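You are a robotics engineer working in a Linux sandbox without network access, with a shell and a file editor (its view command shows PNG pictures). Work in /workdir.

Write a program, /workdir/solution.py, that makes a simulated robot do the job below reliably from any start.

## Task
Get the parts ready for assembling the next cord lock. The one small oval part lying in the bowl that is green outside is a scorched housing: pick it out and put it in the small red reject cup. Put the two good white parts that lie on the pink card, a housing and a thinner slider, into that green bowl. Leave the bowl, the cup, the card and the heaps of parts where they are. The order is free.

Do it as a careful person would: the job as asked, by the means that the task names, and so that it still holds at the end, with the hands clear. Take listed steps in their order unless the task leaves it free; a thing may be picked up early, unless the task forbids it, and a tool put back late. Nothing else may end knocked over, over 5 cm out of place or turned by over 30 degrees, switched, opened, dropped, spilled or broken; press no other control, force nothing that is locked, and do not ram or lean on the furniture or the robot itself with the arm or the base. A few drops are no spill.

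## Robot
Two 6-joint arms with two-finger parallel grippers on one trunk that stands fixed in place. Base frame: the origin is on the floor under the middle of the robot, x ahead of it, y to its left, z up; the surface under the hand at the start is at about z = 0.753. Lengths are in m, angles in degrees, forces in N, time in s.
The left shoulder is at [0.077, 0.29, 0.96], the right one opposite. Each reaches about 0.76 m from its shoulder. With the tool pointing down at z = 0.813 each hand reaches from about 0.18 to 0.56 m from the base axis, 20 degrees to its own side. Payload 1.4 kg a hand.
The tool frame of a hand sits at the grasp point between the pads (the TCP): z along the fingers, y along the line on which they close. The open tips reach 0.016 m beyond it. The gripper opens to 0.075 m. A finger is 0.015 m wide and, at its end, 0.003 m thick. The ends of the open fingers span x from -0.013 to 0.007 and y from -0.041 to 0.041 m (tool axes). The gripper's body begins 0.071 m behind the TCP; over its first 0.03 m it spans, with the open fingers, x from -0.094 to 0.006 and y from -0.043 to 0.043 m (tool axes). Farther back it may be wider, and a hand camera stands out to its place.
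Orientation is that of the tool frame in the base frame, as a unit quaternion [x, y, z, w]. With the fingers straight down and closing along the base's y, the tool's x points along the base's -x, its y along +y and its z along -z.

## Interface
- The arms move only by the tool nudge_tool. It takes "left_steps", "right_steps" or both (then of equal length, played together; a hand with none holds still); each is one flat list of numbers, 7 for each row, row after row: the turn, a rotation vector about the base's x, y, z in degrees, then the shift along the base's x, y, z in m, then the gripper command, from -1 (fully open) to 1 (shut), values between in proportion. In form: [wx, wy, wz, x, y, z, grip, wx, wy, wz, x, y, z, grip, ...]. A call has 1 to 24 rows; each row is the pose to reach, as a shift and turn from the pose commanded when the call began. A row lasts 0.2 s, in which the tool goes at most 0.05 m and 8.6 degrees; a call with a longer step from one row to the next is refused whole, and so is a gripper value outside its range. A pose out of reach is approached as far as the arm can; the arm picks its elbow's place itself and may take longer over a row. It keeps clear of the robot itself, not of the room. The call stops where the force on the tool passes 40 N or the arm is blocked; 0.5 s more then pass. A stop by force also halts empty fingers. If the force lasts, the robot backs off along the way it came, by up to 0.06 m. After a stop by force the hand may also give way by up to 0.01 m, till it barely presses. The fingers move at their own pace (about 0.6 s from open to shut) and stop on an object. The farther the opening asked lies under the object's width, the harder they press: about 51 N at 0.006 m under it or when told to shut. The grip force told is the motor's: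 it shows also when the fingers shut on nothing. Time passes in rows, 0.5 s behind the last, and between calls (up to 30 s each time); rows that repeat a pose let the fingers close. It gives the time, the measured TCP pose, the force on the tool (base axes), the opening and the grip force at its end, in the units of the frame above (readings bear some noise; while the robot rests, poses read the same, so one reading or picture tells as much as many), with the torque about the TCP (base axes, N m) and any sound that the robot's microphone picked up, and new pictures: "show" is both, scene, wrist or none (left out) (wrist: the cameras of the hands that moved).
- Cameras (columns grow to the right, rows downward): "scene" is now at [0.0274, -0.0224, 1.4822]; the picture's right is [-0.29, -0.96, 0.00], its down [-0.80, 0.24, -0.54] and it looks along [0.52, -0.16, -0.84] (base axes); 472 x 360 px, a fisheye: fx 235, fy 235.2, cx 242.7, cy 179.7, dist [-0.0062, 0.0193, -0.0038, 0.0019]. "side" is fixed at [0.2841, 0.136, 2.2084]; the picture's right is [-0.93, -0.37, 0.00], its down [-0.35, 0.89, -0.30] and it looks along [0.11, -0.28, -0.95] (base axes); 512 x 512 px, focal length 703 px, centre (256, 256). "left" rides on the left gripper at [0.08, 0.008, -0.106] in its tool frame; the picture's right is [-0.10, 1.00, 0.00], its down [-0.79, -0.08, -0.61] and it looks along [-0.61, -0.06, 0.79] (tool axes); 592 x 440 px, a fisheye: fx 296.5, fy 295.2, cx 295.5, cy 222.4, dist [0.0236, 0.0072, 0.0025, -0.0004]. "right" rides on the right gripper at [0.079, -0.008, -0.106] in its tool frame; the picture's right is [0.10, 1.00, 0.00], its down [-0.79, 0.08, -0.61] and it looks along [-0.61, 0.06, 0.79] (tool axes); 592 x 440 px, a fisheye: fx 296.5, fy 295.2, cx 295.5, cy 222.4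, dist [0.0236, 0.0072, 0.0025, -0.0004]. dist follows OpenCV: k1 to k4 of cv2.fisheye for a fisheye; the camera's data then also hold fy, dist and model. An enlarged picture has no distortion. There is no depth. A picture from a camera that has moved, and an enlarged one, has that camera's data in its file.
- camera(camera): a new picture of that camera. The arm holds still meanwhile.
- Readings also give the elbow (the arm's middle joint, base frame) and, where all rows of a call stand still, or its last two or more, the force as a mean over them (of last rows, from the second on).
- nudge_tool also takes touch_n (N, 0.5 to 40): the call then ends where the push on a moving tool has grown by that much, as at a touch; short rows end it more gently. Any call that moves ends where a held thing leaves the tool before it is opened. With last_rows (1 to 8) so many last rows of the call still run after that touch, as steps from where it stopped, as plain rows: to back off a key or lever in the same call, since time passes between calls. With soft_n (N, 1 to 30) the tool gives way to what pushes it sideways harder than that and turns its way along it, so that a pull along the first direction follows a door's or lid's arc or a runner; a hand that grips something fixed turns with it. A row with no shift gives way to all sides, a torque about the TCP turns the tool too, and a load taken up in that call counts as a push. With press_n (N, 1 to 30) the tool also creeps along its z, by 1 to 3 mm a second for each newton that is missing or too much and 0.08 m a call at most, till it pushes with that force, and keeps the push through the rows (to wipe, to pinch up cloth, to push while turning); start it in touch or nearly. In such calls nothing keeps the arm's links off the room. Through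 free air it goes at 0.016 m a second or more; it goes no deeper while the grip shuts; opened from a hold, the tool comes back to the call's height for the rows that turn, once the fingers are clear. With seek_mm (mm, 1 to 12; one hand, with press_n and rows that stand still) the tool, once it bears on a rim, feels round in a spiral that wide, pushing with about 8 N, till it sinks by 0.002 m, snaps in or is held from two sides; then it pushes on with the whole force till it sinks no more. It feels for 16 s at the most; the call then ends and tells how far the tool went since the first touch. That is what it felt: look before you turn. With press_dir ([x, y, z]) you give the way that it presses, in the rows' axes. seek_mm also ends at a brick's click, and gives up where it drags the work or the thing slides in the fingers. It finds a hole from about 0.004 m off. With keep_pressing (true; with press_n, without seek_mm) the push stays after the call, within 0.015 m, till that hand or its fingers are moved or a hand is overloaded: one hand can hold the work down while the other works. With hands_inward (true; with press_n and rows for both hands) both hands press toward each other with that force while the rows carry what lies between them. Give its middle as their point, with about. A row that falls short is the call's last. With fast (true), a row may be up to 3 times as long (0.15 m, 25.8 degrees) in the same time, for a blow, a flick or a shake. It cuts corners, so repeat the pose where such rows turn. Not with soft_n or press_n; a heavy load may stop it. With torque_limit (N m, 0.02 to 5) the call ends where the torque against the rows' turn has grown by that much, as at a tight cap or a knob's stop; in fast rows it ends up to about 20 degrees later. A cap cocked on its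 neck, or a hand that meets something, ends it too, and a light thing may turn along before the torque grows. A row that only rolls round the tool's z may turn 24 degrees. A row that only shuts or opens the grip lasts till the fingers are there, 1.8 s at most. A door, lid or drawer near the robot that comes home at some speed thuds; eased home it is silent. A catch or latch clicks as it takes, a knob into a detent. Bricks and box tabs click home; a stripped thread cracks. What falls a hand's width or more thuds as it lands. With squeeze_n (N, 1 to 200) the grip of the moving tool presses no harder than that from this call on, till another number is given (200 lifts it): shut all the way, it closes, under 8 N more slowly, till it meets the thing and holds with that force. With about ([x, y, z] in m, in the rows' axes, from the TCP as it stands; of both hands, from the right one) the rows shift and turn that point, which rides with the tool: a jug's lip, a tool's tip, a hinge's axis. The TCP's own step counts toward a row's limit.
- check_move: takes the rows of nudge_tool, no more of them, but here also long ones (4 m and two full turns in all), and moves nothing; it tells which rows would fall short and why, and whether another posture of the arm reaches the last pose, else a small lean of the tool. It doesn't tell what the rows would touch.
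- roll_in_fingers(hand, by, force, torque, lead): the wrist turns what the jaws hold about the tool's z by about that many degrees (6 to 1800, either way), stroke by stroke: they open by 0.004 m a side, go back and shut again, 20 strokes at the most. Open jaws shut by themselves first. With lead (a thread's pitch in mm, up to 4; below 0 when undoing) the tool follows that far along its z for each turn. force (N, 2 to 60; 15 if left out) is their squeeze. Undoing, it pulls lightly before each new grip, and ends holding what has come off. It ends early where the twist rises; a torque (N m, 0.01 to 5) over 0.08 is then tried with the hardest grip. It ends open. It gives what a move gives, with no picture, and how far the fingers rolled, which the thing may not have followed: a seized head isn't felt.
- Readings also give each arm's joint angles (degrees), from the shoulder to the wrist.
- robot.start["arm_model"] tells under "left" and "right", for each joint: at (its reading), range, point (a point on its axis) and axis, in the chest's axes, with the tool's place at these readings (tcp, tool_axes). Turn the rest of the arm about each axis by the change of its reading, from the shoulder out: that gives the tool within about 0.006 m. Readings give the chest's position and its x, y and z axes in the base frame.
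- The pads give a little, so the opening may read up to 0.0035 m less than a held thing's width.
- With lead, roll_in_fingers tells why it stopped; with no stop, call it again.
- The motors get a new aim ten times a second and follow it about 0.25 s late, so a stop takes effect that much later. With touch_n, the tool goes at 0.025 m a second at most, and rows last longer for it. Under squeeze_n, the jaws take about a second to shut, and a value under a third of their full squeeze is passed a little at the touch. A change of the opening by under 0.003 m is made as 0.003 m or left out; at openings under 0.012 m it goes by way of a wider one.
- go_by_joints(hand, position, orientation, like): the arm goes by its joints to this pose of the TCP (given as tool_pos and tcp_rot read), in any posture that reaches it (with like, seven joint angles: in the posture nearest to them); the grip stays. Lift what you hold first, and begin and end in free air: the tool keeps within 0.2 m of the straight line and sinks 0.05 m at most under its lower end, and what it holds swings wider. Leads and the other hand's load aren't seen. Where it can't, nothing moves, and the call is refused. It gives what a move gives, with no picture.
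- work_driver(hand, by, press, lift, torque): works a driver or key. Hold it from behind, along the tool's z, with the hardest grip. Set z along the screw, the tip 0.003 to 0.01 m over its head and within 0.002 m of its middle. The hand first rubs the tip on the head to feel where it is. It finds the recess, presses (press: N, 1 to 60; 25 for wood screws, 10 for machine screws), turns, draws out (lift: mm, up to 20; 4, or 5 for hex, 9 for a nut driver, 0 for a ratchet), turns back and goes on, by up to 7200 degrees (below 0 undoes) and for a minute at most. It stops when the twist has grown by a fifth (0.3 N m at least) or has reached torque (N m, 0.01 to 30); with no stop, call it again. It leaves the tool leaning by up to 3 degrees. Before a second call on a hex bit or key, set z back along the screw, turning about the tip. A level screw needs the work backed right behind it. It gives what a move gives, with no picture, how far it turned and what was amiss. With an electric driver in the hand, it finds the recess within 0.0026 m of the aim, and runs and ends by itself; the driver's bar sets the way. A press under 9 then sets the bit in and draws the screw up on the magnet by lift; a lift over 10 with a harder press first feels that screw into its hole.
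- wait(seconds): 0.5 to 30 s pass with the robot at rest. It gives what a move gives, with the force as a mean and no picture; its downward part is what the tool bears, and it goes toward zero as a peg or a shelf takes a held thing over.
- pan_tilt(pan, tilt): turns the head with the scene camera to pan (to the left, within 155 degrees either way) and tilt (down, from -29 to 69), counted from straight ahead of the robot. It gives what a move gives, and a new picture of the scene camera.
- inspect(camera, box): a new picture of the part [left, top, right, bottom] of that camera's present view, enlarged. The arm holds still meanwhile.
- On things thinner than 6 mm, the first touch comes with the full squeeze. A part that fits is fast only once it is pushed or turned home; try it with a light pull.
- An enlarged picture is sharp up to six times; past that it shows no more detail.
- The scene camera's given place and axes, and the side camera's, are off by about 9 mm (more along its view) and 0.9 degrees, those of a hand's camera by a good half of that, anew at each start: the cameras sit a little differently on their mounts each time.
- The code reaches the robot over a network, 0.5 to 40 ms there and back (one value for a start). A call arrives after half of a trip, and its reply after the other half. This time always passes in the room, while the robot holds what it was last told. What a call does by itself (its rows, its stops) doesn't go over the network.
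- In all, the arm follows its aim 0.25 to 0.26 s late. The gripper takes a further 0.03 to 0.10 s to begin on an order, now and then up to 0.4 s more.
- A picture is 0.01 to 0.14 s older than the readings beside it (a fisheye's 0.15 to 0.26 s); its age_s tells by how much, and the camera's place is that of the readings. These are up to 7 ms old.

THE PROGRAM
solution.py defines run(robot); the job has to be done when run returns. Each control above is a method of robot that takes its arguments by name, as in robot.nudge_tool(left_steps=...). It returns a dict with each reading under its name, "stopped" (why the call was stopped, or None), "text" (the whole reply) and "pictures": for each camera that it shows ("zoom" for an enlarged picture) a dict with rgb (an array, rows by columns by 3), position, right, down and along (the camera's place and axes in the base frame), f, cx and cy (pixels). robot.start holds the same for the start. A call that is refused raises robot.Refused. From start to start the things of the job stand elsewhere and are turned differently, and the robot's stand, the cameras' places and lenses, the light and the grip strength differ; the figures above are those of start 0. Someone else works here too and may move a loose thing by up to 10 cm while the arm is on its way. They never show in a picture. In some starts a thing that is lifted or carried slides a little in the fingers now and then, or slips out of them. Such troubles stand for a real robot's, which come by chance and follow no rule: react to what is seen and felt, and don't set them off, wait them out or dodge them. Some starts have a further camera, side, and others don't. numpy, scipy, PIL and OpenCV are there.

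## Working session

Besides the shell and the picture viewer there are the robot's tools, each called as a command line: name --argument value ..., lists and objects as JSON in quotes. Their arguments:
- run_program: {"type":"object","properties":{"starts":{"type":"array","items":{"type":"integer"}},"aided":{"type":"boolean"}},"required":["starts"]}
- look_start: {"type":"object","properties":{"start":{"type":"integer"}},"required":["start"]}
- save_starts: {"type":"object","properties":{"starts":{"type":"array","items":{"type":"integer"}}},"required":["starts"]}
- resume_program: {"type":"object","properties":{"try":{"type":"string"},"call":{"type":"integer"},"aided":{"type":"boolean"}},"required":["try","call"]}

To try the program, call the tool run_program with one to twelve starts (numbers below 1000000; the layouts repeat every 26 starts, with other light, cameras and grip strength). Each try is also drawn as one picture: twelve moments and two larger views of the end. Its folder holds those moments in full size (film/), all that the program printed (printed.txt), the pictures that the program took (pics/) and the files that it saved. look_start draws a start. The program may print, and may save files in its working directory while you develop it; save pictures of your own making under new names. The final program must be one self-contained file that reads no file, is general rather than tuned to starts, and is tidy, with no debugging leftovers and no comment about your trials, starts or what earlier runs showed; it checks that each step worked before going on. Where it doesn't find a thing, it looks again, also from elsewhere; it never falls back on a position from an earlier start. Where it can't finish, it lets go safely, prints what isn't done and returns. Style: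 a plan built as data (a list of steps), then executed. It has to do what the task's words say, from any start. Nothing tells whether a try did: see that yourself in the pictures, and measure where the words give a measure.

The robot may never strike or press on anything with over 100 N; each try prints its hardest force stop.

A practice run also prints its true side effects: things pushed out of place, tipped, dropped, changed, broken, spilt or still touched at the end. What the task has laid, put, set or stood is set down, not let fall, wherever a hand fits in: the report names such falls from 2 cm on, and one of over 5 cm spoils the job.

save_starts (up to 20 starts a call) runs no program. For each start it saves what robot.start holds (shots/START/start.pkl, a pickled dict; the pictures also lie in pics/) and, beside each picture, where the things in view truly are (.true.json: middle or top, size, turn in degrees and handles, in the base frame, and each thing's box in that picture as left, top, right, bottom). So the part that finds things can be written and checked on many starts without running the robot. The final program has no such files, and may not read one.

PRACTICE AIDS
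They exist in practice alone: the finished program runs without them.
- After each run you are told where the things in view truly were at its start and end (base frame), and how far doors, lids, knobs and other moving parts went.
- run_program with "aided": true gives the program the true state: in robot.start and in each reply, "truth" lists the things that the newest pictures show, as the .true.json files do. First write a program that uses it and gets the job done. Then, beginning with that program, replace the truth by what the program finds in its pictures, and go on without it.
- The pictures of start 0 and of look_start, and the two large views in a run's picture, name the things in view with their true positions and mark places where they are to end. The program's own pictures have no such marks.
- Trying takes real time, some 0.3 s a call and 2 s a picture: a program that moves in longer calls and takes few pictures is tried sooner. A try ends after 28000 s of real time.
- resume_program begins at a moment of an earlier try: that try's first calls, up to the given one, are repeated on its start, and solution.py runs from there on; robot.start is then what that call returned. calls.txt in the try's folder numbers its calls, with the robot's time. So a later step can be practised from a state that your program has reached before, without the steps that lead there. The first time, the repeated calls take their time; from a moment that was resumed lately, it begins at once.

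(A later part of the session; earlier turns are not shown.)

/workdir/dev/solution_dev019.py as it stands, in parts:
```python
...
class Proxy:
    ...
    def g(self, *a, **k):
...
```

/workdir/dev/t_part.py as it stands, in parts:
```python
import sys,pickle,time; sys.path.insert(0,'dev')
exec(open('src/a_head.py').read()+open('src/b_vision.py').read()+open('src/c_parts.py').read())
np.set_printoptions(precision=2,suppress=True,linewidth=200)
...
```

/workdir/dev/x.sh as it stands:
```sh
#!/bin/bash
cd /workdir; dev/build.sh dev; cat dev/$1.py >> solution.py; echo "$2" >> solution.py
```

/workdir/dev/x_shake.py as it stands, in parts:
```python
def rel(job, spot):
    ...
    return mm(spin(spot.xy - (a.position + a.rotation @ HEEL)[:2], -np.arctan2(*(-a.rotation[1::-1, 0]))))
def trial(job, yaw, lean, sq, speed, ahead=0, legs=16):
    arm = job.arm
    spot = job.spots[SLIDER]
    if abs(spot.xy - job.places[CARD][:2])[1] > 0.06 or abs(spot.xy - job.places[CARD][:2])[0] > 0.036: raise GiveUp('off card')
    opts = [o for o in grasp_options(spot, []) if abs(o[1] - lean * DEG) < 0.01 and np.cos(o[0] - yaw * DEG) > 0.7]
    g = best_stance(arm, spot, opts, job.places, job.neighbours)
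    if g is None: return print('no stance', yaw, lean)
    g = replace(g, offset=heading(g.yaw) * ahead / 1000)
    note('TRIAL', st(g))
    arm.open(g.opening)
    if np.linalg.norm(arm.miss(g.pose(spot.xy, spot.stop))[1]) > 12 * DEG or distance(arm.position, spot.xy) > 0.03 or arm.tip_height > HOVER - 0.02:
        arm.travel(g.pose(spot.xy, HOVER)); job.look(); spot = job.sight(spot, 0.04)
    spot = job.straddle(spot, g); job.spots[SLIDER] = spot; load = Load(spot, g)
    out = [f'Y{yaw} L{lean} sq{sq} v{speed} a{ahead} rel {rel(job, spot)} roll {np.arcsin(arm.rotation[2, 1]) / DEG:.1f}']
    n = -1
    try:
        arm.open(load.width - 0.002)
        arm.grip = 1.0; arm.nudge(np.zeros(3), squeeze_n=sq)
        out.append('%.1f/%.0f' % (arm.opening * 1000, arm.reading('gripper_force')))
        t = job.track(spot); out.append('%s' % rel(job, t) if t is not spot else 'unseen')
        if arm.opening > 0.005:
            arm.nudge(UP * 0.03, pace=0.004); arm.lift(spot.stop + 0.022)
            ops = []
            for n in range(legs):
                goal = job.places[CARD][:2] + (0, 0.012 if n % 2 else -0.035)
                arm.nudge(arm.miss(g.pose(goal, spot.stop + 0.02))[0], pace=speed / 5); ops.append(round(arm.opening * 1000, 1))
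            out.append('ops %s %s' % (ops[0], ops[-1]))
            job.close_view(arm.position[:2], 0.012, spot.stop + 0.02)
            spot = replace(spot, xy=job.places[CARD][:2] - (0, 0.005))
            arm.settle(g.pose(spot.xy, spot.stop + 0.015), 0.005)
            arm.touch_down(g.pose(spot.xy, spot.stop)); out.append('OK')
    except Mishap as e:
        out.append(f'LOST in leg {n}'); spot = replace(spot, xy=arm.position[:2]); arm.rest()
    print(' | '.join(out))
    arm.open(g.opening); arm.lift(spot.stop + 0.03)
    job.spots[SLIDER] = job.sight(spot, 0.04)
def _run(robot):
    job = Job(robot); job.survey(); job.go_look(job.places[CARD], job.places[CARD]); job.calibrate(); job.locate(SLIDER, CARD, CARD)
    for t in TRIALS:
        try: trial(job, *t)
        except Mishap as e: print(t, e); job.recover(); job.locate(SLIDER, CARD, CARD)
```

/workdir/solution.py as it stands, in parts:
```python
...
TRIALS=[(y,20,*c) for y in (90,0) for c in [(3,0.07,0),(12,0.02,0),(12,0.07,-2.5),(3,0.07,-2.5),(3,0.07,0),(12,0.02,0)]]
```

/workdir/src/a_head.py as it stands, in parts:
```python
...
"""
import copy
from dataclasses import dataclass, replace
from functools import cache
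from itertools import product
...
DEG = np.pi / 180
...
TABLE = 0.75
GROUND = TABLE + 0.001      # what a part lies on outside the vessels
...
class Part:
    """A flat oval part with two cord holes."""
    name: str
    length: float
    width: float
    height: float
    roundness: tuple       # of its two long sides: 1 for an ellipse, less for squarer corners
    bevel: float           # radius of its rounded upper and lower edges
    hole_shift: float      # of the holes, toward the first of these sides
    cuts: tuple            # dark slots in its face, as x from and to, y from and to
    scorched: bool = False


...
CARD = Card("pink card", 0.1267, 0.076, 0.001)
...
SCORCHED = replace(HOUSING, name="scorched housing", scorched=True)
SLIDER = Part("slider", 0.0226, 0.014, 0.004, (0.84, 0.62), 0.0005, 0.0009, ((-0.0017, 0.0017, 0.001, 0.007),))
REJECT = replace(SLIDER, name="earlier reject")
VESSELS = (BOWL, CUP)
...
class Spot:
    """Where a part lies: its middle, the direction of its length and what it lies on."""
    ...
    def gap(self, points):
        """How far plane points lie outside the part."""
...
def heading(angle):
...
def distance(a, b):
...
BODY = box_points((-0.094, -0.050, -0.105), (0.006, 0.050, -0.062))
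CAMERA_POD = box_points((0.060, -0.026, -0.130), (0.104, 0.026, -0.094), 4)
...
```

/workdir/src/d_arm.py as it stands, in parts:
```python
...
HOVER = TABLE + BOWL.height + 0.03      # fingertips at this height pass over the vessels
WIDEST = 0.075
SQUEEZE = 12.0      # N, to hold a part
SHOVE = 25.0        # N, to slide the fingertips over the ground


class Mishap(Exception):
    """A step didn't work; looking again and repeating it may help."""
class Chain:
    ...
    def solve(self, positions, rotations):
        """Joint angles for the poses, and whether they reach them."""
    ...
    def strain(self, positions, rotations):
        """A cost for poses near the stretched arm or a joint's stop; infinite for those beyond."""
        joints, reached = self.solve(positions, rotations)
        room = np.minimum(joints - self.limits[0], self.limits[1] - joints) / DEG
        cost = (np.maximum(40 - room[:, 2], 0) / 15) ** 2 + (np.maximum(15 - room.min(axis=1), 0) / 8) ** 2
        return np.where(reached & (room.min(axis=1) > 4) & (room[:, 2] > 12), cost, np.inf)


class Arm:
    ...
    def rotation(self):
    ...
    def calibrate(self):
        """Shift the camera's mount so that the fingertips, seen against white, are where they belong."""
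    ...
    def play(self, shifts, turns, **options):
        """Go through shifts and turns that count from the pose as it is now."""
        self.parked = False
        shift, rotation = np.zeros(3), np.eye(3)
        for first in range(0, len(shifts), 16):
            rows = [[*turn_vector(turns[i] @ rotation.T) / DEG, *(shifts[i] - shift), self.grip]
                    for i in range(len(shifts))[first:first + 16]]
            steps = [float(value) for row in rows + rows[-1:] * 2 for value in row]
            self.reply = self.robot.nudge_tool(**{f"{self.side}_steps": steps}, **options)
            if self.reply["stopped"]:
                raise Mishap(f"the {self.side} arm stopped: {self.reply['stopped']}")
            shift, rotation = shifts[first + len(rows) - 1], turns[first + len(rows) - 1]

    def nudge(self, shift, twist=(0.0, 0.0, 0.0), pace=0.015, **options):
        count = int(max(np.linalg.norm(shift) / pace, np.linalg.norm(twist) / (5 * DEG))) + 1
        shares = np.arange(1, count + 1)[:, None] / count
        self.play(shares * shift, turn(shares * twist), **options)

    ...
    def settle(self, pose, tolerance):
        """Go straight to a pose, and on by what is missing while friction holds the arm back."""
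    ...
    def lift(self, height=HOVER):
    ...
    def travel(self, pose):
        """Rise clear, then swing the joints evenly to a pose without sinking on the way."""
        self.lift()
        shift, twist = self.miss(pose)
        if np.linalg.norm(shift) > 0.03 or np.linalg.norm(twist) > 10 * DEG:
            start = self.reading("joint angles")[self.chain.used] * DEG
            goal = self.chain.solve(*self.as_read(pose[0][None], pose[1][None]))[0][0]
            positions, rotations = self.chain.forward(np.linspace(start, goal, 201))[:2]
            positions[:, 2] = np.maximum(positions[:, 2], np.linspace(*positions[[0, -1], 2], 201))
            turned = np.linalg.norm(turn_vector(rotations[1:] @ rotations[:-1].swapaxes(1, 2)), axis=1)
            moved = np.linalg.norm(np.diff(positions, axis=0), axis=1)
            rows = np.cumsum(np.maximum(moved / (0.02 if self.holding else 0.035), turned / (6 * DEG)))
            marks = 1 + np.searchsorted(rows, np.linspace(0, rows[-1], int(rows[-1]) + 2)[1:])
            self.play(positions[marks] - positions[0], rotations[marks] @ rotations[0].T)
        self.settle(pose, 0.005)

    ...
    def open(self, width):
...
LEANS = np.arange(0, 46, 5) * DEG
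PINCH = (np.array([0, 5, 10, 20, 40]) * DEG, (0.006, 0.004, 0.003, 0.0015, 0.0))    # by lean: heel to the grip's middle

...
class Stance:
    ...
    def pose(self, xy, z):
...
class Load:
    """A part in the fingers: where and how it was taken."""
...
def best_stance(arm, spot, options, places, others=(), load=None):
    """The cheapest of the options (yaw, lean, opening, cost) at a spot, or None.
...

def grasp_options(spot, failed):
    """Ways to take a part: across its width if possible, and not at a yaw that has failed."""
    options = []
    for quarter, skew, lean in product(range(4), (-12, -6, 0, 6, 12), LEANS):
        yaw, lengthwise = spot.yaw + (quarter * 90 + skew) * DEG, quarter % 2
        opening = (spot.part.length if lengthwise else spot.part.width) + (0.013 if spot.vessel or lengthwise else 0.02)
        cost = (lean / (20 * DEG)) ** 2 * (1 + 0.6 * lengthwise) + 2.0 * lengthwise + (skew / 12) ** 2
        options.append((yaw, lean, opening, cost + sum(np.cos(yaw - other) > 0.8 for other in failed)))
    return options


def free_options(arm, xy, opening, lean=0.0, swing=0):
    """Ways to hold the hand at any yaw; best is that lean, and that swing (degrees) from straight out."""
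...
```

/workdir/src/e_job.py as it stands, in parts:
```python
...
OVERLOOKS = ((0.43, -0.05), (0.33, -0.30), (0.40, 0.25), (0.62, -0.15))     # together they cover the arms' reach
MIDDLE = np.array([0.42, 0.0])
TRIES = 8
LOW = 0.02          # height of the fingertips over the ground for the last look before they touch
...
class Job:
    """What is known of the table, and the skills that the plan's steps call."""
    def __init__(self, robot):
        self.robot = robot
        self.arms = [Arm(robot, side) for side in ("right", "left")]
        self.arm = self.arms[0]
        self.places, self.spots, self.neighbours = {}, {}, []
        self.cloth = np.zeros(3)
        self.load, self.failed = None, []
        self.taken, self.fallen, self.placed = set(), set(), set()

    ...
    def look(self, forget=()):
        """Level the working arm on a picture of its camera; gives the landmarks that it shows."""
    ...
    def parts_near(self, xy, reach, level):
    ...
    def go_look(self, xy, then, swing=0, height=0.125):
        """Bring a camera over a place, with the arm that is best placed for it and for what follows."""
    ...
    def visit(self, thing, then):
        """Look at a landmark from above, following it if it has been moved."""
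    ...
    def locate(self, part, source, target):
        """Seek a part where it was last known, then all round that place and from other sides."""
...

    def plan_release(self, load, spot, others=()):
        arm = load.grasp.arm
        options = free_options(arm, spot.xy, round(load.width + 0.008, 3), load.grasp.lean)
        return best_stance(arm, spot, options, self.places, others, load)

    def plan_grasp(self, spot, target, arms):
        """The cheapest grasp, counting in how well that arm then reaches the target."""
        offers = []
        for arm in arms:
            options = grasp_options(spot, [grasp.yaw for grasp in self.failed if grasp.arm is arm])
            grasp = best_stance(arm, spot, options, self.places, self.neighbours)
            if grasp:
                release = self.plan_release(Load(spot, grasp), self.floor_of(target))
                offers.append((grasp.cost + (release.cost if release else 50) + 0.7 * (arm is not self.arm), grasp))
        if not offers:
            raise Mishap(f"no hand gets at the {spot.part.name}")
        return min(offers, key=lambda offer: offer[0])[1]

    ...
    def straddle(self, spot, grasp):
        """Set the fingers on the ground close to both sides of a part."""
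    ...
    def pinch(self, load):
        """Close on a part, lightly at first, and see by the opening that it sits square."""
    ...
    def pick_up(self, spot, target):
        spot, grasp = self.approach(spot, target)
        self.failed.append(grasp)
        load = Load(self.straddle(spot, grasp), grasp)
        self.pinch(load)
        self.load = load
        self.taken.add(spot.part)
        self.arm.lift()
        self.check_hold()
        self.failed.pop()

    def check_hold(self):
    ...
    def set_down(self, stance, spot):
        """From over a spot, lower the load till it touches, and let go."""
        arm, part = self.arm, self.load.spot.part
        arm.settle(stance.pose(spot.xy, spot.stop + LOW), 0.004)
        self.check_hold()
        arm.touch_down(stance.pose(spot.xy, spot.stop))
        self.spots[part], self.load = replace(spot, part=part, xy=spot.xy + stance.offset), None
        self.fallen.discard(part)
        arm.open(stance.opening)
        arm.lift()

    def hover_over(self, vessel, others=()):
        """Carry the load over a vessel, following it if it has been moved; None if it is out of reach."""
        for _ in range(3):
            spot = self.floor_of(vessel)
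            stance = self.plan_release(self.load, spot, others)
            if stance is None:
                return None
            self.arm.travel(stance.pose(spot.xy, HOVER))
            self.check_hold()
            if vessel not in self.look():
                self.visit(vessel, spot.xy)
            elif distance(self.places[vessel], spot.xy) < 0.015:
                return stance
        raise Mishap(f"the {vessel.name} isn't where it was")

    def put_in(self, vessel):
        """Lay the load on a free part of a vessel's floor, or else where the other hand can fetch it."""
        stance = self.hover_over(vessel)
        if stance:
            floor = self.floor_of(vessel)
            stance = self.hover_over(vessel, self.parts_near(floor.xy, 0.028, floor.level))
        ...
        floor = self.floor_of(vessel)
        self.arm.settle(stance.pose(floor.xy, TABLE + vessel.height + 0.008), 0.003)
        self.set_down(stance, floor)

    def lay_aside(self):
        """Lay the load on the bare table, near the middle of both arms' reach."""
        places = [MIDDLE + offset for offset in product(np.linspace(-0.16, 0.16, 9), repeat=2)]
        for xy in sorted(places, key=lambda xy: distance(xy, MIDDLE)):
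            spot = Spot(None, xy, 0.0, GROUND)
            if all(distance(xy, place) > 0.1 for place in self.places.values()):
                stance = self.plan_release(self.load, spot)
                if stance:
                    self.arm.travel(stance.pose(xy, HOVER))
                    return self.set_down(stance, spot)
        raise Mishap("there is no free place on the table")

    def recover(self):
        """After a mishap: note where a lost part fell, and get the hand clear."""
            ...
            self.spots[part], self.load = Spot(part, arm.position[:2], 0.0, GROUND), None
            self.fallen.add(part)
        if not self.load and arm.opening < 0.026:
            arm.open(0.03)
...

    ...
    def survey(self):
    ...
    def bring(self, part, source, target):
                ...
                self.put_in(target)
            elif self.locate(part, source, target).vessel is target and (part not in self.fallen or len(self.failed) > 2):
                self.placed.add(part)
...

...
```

View /workdir/runs/019_start19/film.png

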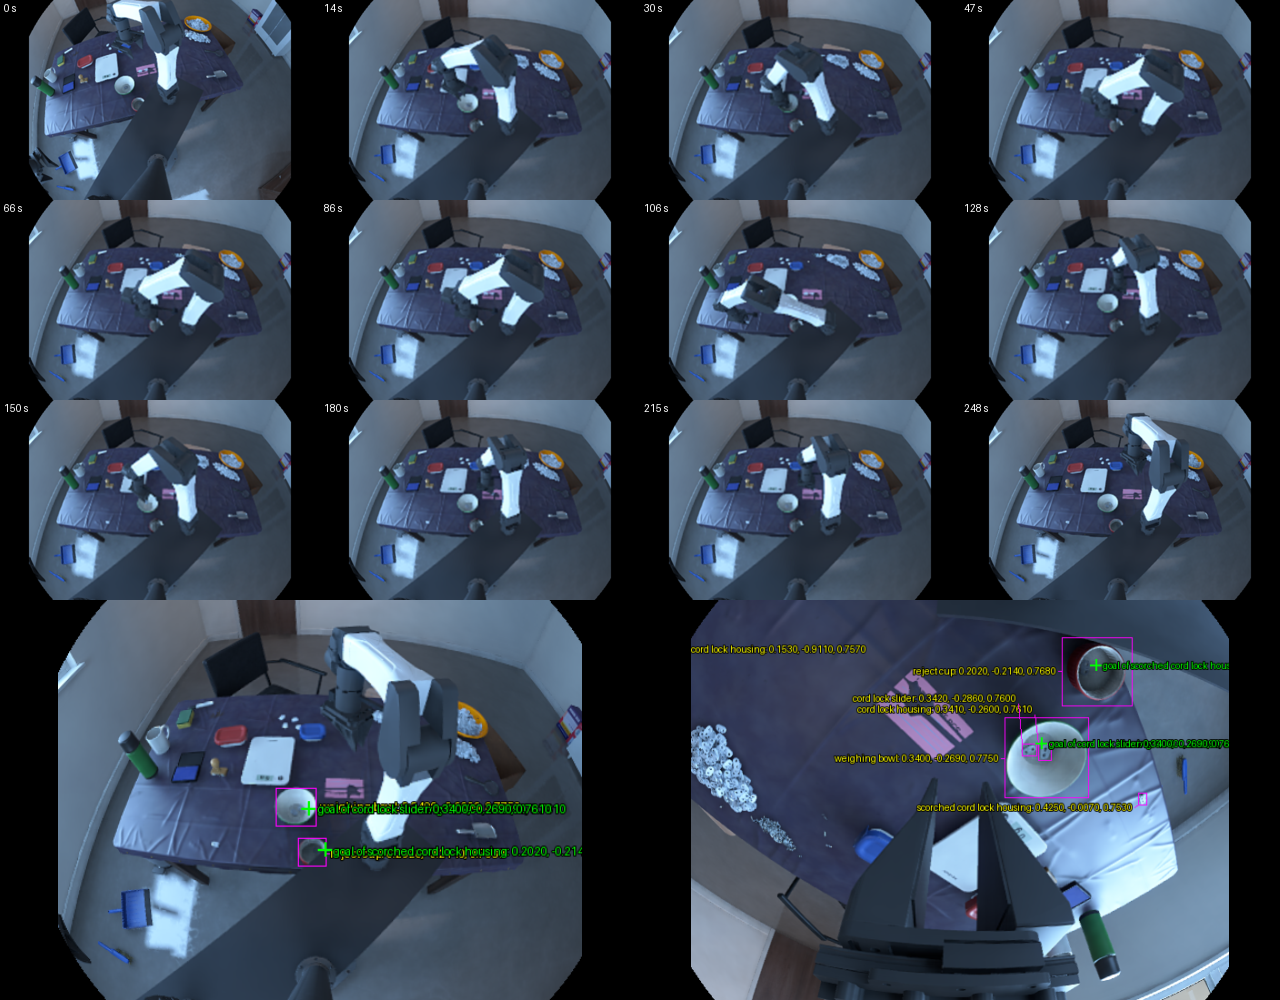

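```bash
cd /workdir && cp -r src src_bak2 && python - <<'P'
import re
def sub(f,a,b):
    s=open(f).read(); assert s.count(a)==1,(f,a,s.count(a)); open(f,'w').write(s.replace(a,b))
A,D,E='src/a_head.py','src/d_arm.py','src/e_job.py'
sub(A,"    scorched: bool = False\n","    notched: bool = False  # one long side has a gap, into which a fingertip's corner would sink\n    scorched: bool = False\n")
sub(A,"""SLIDER = Part("slider", 0.0226, 0.014, 0.004, (0.84, 0.62), 0.0005, 0.0009, ((-0.0017, 0.0017, 0.001, 0.007),))""",
"""SLIDER = Part("slider", 0.0226, 0.014, 0.004, (0.84, 0.62), 0.0005, 0.0009,
              ((-0.0017, 0.0017, 0.001, 0.007),), notched=True)""")
sub(D,"""SQUEEZE = 12.0      # N, to hold a part
""","""SQUEEZE = 3.0       # N, to hold a part: a hard pinch on its upper edge squeezes it out
""")
sub(D,"""SHOVE = 25.0        # N, to slide the fingertips over the ground
""","""SHOVE = 25.0        # N, to slide the fingertips over the ground
PACES = {False: (0.035, 6 * DEG), True: (0.007, 2.5 * DEG)}     # longest row, by whether a part is held
TRUNK = 0.07        # how far the robot's body stands out from the line between its shoulders
""")
sub(D,'''        """A cost for poses near the stretched arm or a joint's stop; infinite for those beyond."""
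        joints, reached = self.solve(positions, rotations)
        room = np.minimum(joints - self.limits[0], self.limits[1] - joints) / DEG
        cost = (np.maximum(40 - room[:, 2], 0) / 15) ** 2 + (np.maximum(15 - room.min(axis=1), 0) / 8) ** 2
        return np.where(reached & (room.min(axis=1) > 4) & (room[:, 2] > 12), cost, np.inf)
''','''        """A cost for poses near the stretched arm, a joint's stop or the body; infinite for those beyond."""
        joints, reached = self.solve(positions, rotations)
        room = np.minimum(joints - self.limits[0], self.limits[1] - joints) / DEG
        hand = np.vstack([BODY, CAMERA_POD]) @ rotations.swapaxes(1, 2) + positions[:, None]
        ahead, aside = np.moveaxis(np.abs(hand[..., :2]) - np.abs(self.points[0, :2]), -1, 0)
        clearance = np.hypot(np.maximum(ahead, 0), np.maximum(aside, 0)).min(axis=1) - TRUNK
        cost = ((np.maximum(40 - room[:, 2], 0) / 15) ** 2 + (np.maximum(15 - room.min(axis=1), 0) / 8) ** 2
                + (np.maximum(0.03 - clearance, 0) / 0.01) ** 2)
        return np.where(reached & (room.min(axis=1) > 4) & (room[:, 2] > 12) & (clearance > -0.02), cost, np.inf)
''')
sub(D,"range(0, len(shifts), 16)","range(0, len(shifts), 22)")
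sub(D,"[first:first + 16]","[first:first + 22]")
sub(D,"""        count = int(max(np.linalg.norm(shift) / pace, np.linalg.norm(twist) / (5 * DEG))) + 1
""","""        longest, widest = PACES[self.holding]
        count = int(max(np.linalg.norm(shift) / min(pace, longest), np.linalg.norm(twist) / widest)) + 1
""")
sub(D,"""            rows = np.cumsum(np.maximum(moved / (0.02 if self.holding else 0.035), turned / (6 * DEG)))
""","""            rows = np.cumsum((np.column_stack([moved, turned]) / PACES[self.holding]).max(axis=1))
""")
sub(D,"(0.006, 0.004, 0.003, 0.0015, 0.0))","(0.006, 0.0045, 0.0035, 0.0023, 0.001))")
sub(D,'''def grasp_options(spot, failed):
    """Ways to take a part: across its width if possible, and not at a yaw that has failed."""
    options = []
    for quarter, skew, lean in product(range(4), (-12, -6, 0, 6, 12), LEANS):
        yaw, lengthwise = spot.yaw + (quarter * 90 + skew) * DEG, quarter % 2
        opening = (spot.part.length if lengthwise else spot.part.width) + (0.013 if spot.vessel or lengthwise else 0.02)
        cost = (lean / (20 * DEG)) ** 2 * (1 + 0.6 * lengthwise) + 2.0 * lengthwise + (skew / 12) ** 2
        options.append((yaw, lean, opening, cost + sum(np.cos(yaw - other) > 0.8 for other in failed)))
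    return options
''','''def grasp_options(spot):
    """Ways to take a part: best with upright fingers, across its width or, if notched, by its ends."""
    options = []
    for quarter, skew, lean in product(range(4), (-12, -6, 0, 6, 12), LEANS):
        yaw, by_ends = spot.yaw + (quarter * 90 + skew) * DEG, quarter % 2
        opening = (spot.part.length if by_ends else spot.part.width) + (0.013 if spot.vessel or by_ends else 0.02)
        cost = (lean / (20 * DEG)) ** 2 + (skew / 12) ** 2
        if spot.part.notched:
            cost += 0.0 if by_ends else 3.0 + lean / (2 * DEG)
        else:
            cost += 1.5 if by_ends else 0.0
        options.append((yaw, lean, opening, cost))
    return options
''')
sub(E,"MIDDLE = np.array([0.42, 0.0])\n","")
sub(E,"self.taken, self.fallen, self.placed = set(), set(), set()","self.taken, self.placed = set(), set()")
sub(E,'''    def plan_release(self, load, spot, others=()):
        arm = load.grasp.arm
        options = free_options(arm, spot.xy, round(load.width + 0.008, 3), load.grasp.lean)
        return best_stance(arm, spot, options, self.places, others, load)
''','''    def choose(self, arm, spot, options, others, load=None):
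        """The best stance at a spot; yaws that have failed there count as dearer."""
        failed = [stance.yaw for stance, xy in self.failed if stance.arm is arm and distance(xy, spot.xy) < 0.04]
        options = [(yaw, lean, opening, cost + 1.5 * sum(np.cos(yaw - other) > 0.8 for other in failed))
                   for yaw, lean, opening, cost in options]
        return best_stance(arm, spot, options, self.places, others, load)

    @contextmanager
    def attempt(self, stance, spot):
        """Counts a stance as failed unless the block runs through."""
        self.failed.append((stance, spot.xy))
        yield
        self.failed.pop()

    def plan_release(self, load, spot, others=()):
        arm = load.grasp.arm
        options = free_options(arm, spot.xy, round(load.width + 0.008, 3), load.grasp.lean)
        return self.choose(arm, spot, options, others, load)
''')
sub(A,"import copy\n","import copy\nfrom contextlib import contextmanager\n")
sub(E,'''            options = grasp_options(spot, [grasp.yaw for grasp in self.failed if grasp.arm is arm])
            grasp = best_stance(arm, spot, options, self.places, self.neighbours)
''','''            grasp = self.choose(arm, spot, grasp_options(spot), self.neighbours)
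''')
sub(E,'''        self.failed.append(grasp)
        load = Load(self.straddle(spot, grasp), grasp)
        self.pinch(load)
        self.load = load
        self.taken.add(spot.part)
        self.arm.lift()
        self.check_hold()
        self.failed.pop()
''','''        with self.attempt(grasp, spot):
            load = Load(self.straddle(spot, grasp), grasp)
            self.pinch(load)
            self.load = load
            self.taken.add(spot.part)
            self.arm.lift()
            self.check_hold()
''')
sub(E,"        self.fallen.discard(part)\n","")
sub(E,"            self.fallen.add(part)\n","")
sub(E," and (part not in self.fallen or len(self.failed) > 2):",":")
sub(E,'''            self.arm.travel(stance.pose(spot.xy, HOVER))
            self.check_hold()
            if vessel not in self.look():
''','''            with self.attempt(stance, spot):
                self.arm.travel(stance.pose(spot.xy, HOVER))
            self.check_hold()
            if vessel not in self.look():
''')
sub(E,'''        self.arm.settle(stance.pose(floor.xy, TABLE + vessel.height + 0.008), 0.003)
        self.set_down(stance, floor)
''','''        with self.attempt(stance, floor):
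            self.arm.settle(stance.pose(floor.xy, TABLE + vessel.height + 0.008), 0.003)
            self.set_down(stance, floor)
''')
sub(E,'''        """Lay the load on the bare table, near the middle of both arms' reach."""
        places = [MIDDLE + offset for offset in product(np.linspace(-0.16, 0.16, 9), repeat=2)]
        for xy in sorted(places, key=lambda xy: distance(xy, MIDDLE)):
            spot = Spot(None, xy, 0.0, GROUND)
            if all(distance(xy, place) > 0.1 for place in self.places.values()):
                stance = self.plan_release(self.load, spot)
                if stance:
                    self.arm.travel(stance.pose(xy, HOVER))
                    return self.set_down(stance, spot)
        raise Mishap("there is no free place on the table")
''','''        """Lay the load on a free stretch of the card, or else back where it was taken."""
        self.visit(CARD, self.places[CARD])
        card = self.places[CARD]
        others = self.parts_near(card[:2], 0.06, GROUND)
        spots = [Spot(None, card[:2] + along * heading(card[2]), 0.0, GROUND) for along in (0.0, -0.04, 0.04)]
        for spot in [spot for spot in spots if all(other.gap(spot.xy) > 0.02 for other in others)] + [self.load.spot]:
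            stance = self.plan_release(self.load, spot, others)
            if stance:
                self.arm.travel(stance.pose(spot.xy, HOVER))
                return self.set_down(stance, spot)
        raise Mishap("there is no place to lay it down")
''')
P
python - <<'P'
s=open('/workdir/dev/x_shake.py').read()
s=s.replace('SLIDER','PART[0]').replace('grasp_options(spot, [])','grasp_options(spot)')
s=s.replace("def trial(job, yaw, lean, sq, speed, ahead=0, legs=16):\n    arm = job.arm\n","PART = [SLIDER]\ndef trial(job, yaw, lean, ahead=0, sq=3, speed=0.035, legs=6):\n    arm = job.arm\n")
s=s.replace("abs(o[1] - lean * DEG) < 0.01 and","o[1] >= lean * DEG - 0.01 and")
s=s.replace("Y{yaw} L{lean} sq{sq} v{speed} a{ahead} rel {rel(job, spot)} roll {np.arcsin(arm.rotation[2, 1]) / DEG:.1f}","{PART[0].name[:4]} Y{yaw} L{g.lean / DEG:.0f} {rel(job, spot)}")
s=s.replace("goal = job.places[CARD][:2] + (0, 0.012 if n % 2 else -0.035)","goal = home + (0, 0.005 if n % 2 else -0.035) * np.array(1 if PART[0] is SLIDER else -0.5)")
s=s.replace("spot = replace(spot, xy=job.places[CARD][:2] - (0, 0.005))","spot = replace(spot, xy=home)")
s=s.replace("    n = -1\n","    n = -1; home = job.places[CARD][:2] + (0, 0.0 if PART[0] is SLIDER else 0.04)\n")
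s=s.replace("            out.append('ops %s %s' % (ops[0], ops[-1]))\n","")
s=s[:s.index('def _run')]+'''def _run(robot):
    job = Job(robot); job.survey(); job.go_look(job.places[CARD], job.places[CARD]); job.calibrate(); job.locate(SLIDER, CARD, CARD)
    for part, *t in TRIALS(job.places[CARD]):
        if part is not PART[0]: PART[0] = part; job.locate(part, CARD, CARD)
        try: trial(job, *t)
        except Mishap as e: print(t, e); job.recover(); job.locate(part, CARD, CARD)
'''
open('/workdir/dev/x_shake.py','w').write(s)
P
dev/x.sh x_shake "TRIALS=lambda c: [(SLIDER,0,0,a) for a in (0,2,-2,4,0,2,-2)]+[(HOUSING,y,0,a) for y in ((0,) if c[0]>0.6 else (0,90)) for a in ((0,2,-2,0,4) if c[0]>0.6 else (0,2,-2))]"
```

```text
1511 lines
```

run_program --starts '[11,20]' --aided true

```text
start 11: the program ran to its end; ended at 433 s after 370 calls; force stops 0; side effects: none; picture: runs/027_start11/film.png
truly, at the start (base frame, m): scorched cord lock housing middle [0.53, 0.15, 0.761], turned 90.0 degrees; reject cup middle [0.442, -0.133, 0.768], turned 137.0 degrees; cord lock housing middle [0.63, 0.04, 0.754], turned 90.0 degrees; weighing bowl middle [0.53, 0.15, 0.775], turned 90.0 degrees; cord lock slider middle [0.631, 0.0, 0.753], turned 90.0 degrees; cord lock housing middle [0.87, -0.513, 0.768], turned 10.0 degrees; cord lock housing middle [0.845, -0.506, 0.766], turned -152.0 degrees; cord lock housing middle [0.87, -0.477, 0.763], turned 168.0 degrees; cord lock housing middle [0.859, -0.488, 0.769], turned 123.0 degrees; cord lock housing middle [0.883, -0.488, 0.767], turned 174.0 degrees; cord lock housing middle [0.842, -0.479, 0.765], turned 139.0 degrees; cord lock housing middle [0.812, -0.506, 0.759], turned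 -32.0 degrees; cord lock housing middle [0.864, -0.465, 0.77], turned 23.0 degrees; cord lock housing middle [0.825, -0.514, 0.768], turned 114.0 degrees; cord lock housing middle [0.859, -0.432, 0.763], turned -93.0 degrees; cord lock housing middle [0.874, -0.448, 0.776], turned 134.0 degrees
truly, at the end (base frame, m): scorched cord lock housing middle [0.53, 0.15, 0.761], turned 90.0 degrees; reject cup middle [0.442, -0.133, 0.768], turned 137.0 degrees; cord lock housing middle [0.627, 0.048, 0.754], turned 92.0 degrees; weighing bowl middle [0.53, 0.15, 0.775], turned 90.0 degrees; cord lock slider middle [0.656, 0.012, 0.753], turned 108.0 degrees; cord lock housing middle [0.87, -0.513, 0.768], turned 10.0 degrees; cord lock housing middle [0.845, -0.506, 0.766], turned -152.0 degrees; cord lock housing middle [0.87, -0.477, 0.763], turned 168.0 degrees; cord lock housing middle [0.859, -0.488, 0.769], turned 123.0 degrees; cord lock housing middle [0.883, -0.488, 0.767], turned 174.0 degrees; cord lock housing middle [0.842, -0.479, 0.765], turned 139.0 degrees; cord lock housing middle [0.812, -0.506, 0.759], turned -32.0 degrees; cord lock housing middle [0.864, -0.465, 0.77], turned 23.0 degrees; cord lock housing middle [0.852, -0.436, 0.757], turned -139.0 degrees; cord lock housing middle [0.825, -0.514, 0.768], turned 114.0 degrees; cord lock housing middle [0.859, -0.432, 0.763], turned -93.0 degrees
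slid Y0 L45 [-0.3 -1.9] | 22.1/6 | [2.7 0.9] | OK
[0, 0, 2] the right hand meets the ground at a wrong height
slid Y0 L40 [1.  1.6] | 0.0/38 | unseen
[0, 0, 4] the right arm doesn't get to its place
[0, 0, 0] the right arm stopped: stopped in row 4 (right hand): the arm was blocked; the commanded pose is now the measured one
[0, 0, 2] the right hand meets the ground at a wrong height
[0, 0, -2] the right arm stopped: stopped in row 7 (right hand): the arm was blocked; the commanded pose is now the measured one
[0, 0, 0] the right arm doesn't get to its place
[0, 0, 2] the right hand meets the ground at a wrong height
[0, 0, -2] the right arm stopped: stopped in row 7 (right hand): the arm was blocked; the commanded pose is now the measured one
[0, 0, 0] the right hand meets the ground at a wrong height
no stance 0 0
robot s 433, calls 371, real s 492

start 20: the program ran to its end; ended at 928 s after 717 calls; force stops 0; side effects: none; picture: runs/027_start20/film.png
truly, at the start (base frame, m): scorched cord lock housing middle [0.48, 0.05, 0.761], turned 90.0 degrees; reject cup middle [0.399, -0.175, 0.768], turned 156.0 degrees; cord lock housing middle [0.58, -0.06, 0.754], turned 90.0 degrees; weighing bowl middle [0.48, 0.05, 0.775], turned 90.0 degrees; cord lock slider middle [0.581, -0.1, 0.753], turned 90.0 degrees; cord lock housing middle [0.82, -0.613, 0.768], turned 10.0 degrees; cord lock housing middle [0.794, -0.606, 0.766], turned -152.0 degrees; cord lock housing middle [0.82, -0.577, 0.763], turned 168.0 degrees; cord lock housing middle [0.809, -0.589, 0.769], turned 123.0 degrees; cord lock housing middle [0.833, -0.588, 0.767], turned 174.0 degrees; cord lock housing middle [0.792, -0.579, 0.765], turned 139.0 degrees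; cord lock housing middle [0.762, -0.607, 0.759], turned -32.0 degrees; cord lock housing middle [0.781, -0.627, 0.766], turned -59.0 degrees; cord lock housing middle [0.814, -0.565, 0.77], turned 23.0 degrees; cord lock housing middle [0.802, -0.536, 0.757], turned -139.0 degrees; cord lock housing middle [0.791, -0.557, 0.76], turned 6.0 degrees
truly, at the end (base frame, m): scorched cord lock housing middle [0.48, 0.05, 0.761], turned 90.0 degrees; reject cup middle [0.399, -0.175, 0.768], turned 156.0 degrees; cord lock housing middle [0.585, -0.053, 0.754], turned 80.0 degrees; weighing bowl middle [0.48, 0.05, 0.775], turned 90.0 degrees; cord lock slider middle [0.605, -0.09, 0.753], turned 59.0 degrees; cord lock housing middle [0.82, -0.613, 0.768], turned 10.0 degrees; cord lock housing middle [0.794, -0.606, 0.766], turned -152.0 degrees; cord lock housing middle [0.82, -0.577, 0.763], turned 168.0 degrees; cord lock housing middle [0.809, -0.589, 0.769], turned 123.0 degrees; cord lock housing middle [0.833, -0.588, 0.767], turned 174.0 degrees; cord lock housing middle [0.792, -0.579, 0.765], turned 139.0 degrees; cord lock housing middle [0.762, -0.607, 0.759], turned -32.0 degrees; cord lock housing middle [0.781, -0.627, 0.766], turned -59.0 degrees; cord lock housing middle [0.814, -0.565, 0.77], turned 23.0 degrees; cord lock housing middle [0.802, -0.536, 0.757], turned -139.0 degrees; cord lock housing middle [0.791, -0.557, 0.76], turned 6.0 degrees
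slid Y0 L25 [0.7 0.5] | 22.0/7 | [ 0.6 -0.1] | OK
slid Y0 L25 [0.4 0.2] | 21.8/7 | [0.3 0.6] | OK
slid Y0 L25 [ 6.5 -1.6] | 18.4/2 | [11.8 -0.3] | OK
slid Y0 L30 [-3.3 -0.3] | 0.0/1 | [-8.3 -0.1]
slid Y0 L30 [ 4.1 -0.7] | 22.0/7 | [3.8 0.3] | LOST in leg 5
slid Y0 L30 [ 0.4 -0.6] | 22.0/6 | [-0.   0.2] | OK
slid Y0 L30 [5.1 1. ] | 0.0/19 | unseen
good Y0 L30 [ 0.7 -0.8] | 25.2/6 | [-0.4  0.2] | OK
good Y0 L30 [-0.  -0.8] | 25.0/7 | [-0.2  0.4] | OK
good Y0 L30 [ 1.7 -0.6] | 25.4/7 | unseen | OK
good Y90 L40 [-0.3 -0.2] | 16.4/6 | [ 1.9 -0. ] | OK
good Y90 L35 [0.4 1.8] | 16.4/7 | [0.6 0.4] | OK
good Y90 L35 [ 1.7 -0.3] | 16.4/6 | [0.4 0.2] | OK
robot s 928, calls 718, real s 1181
```

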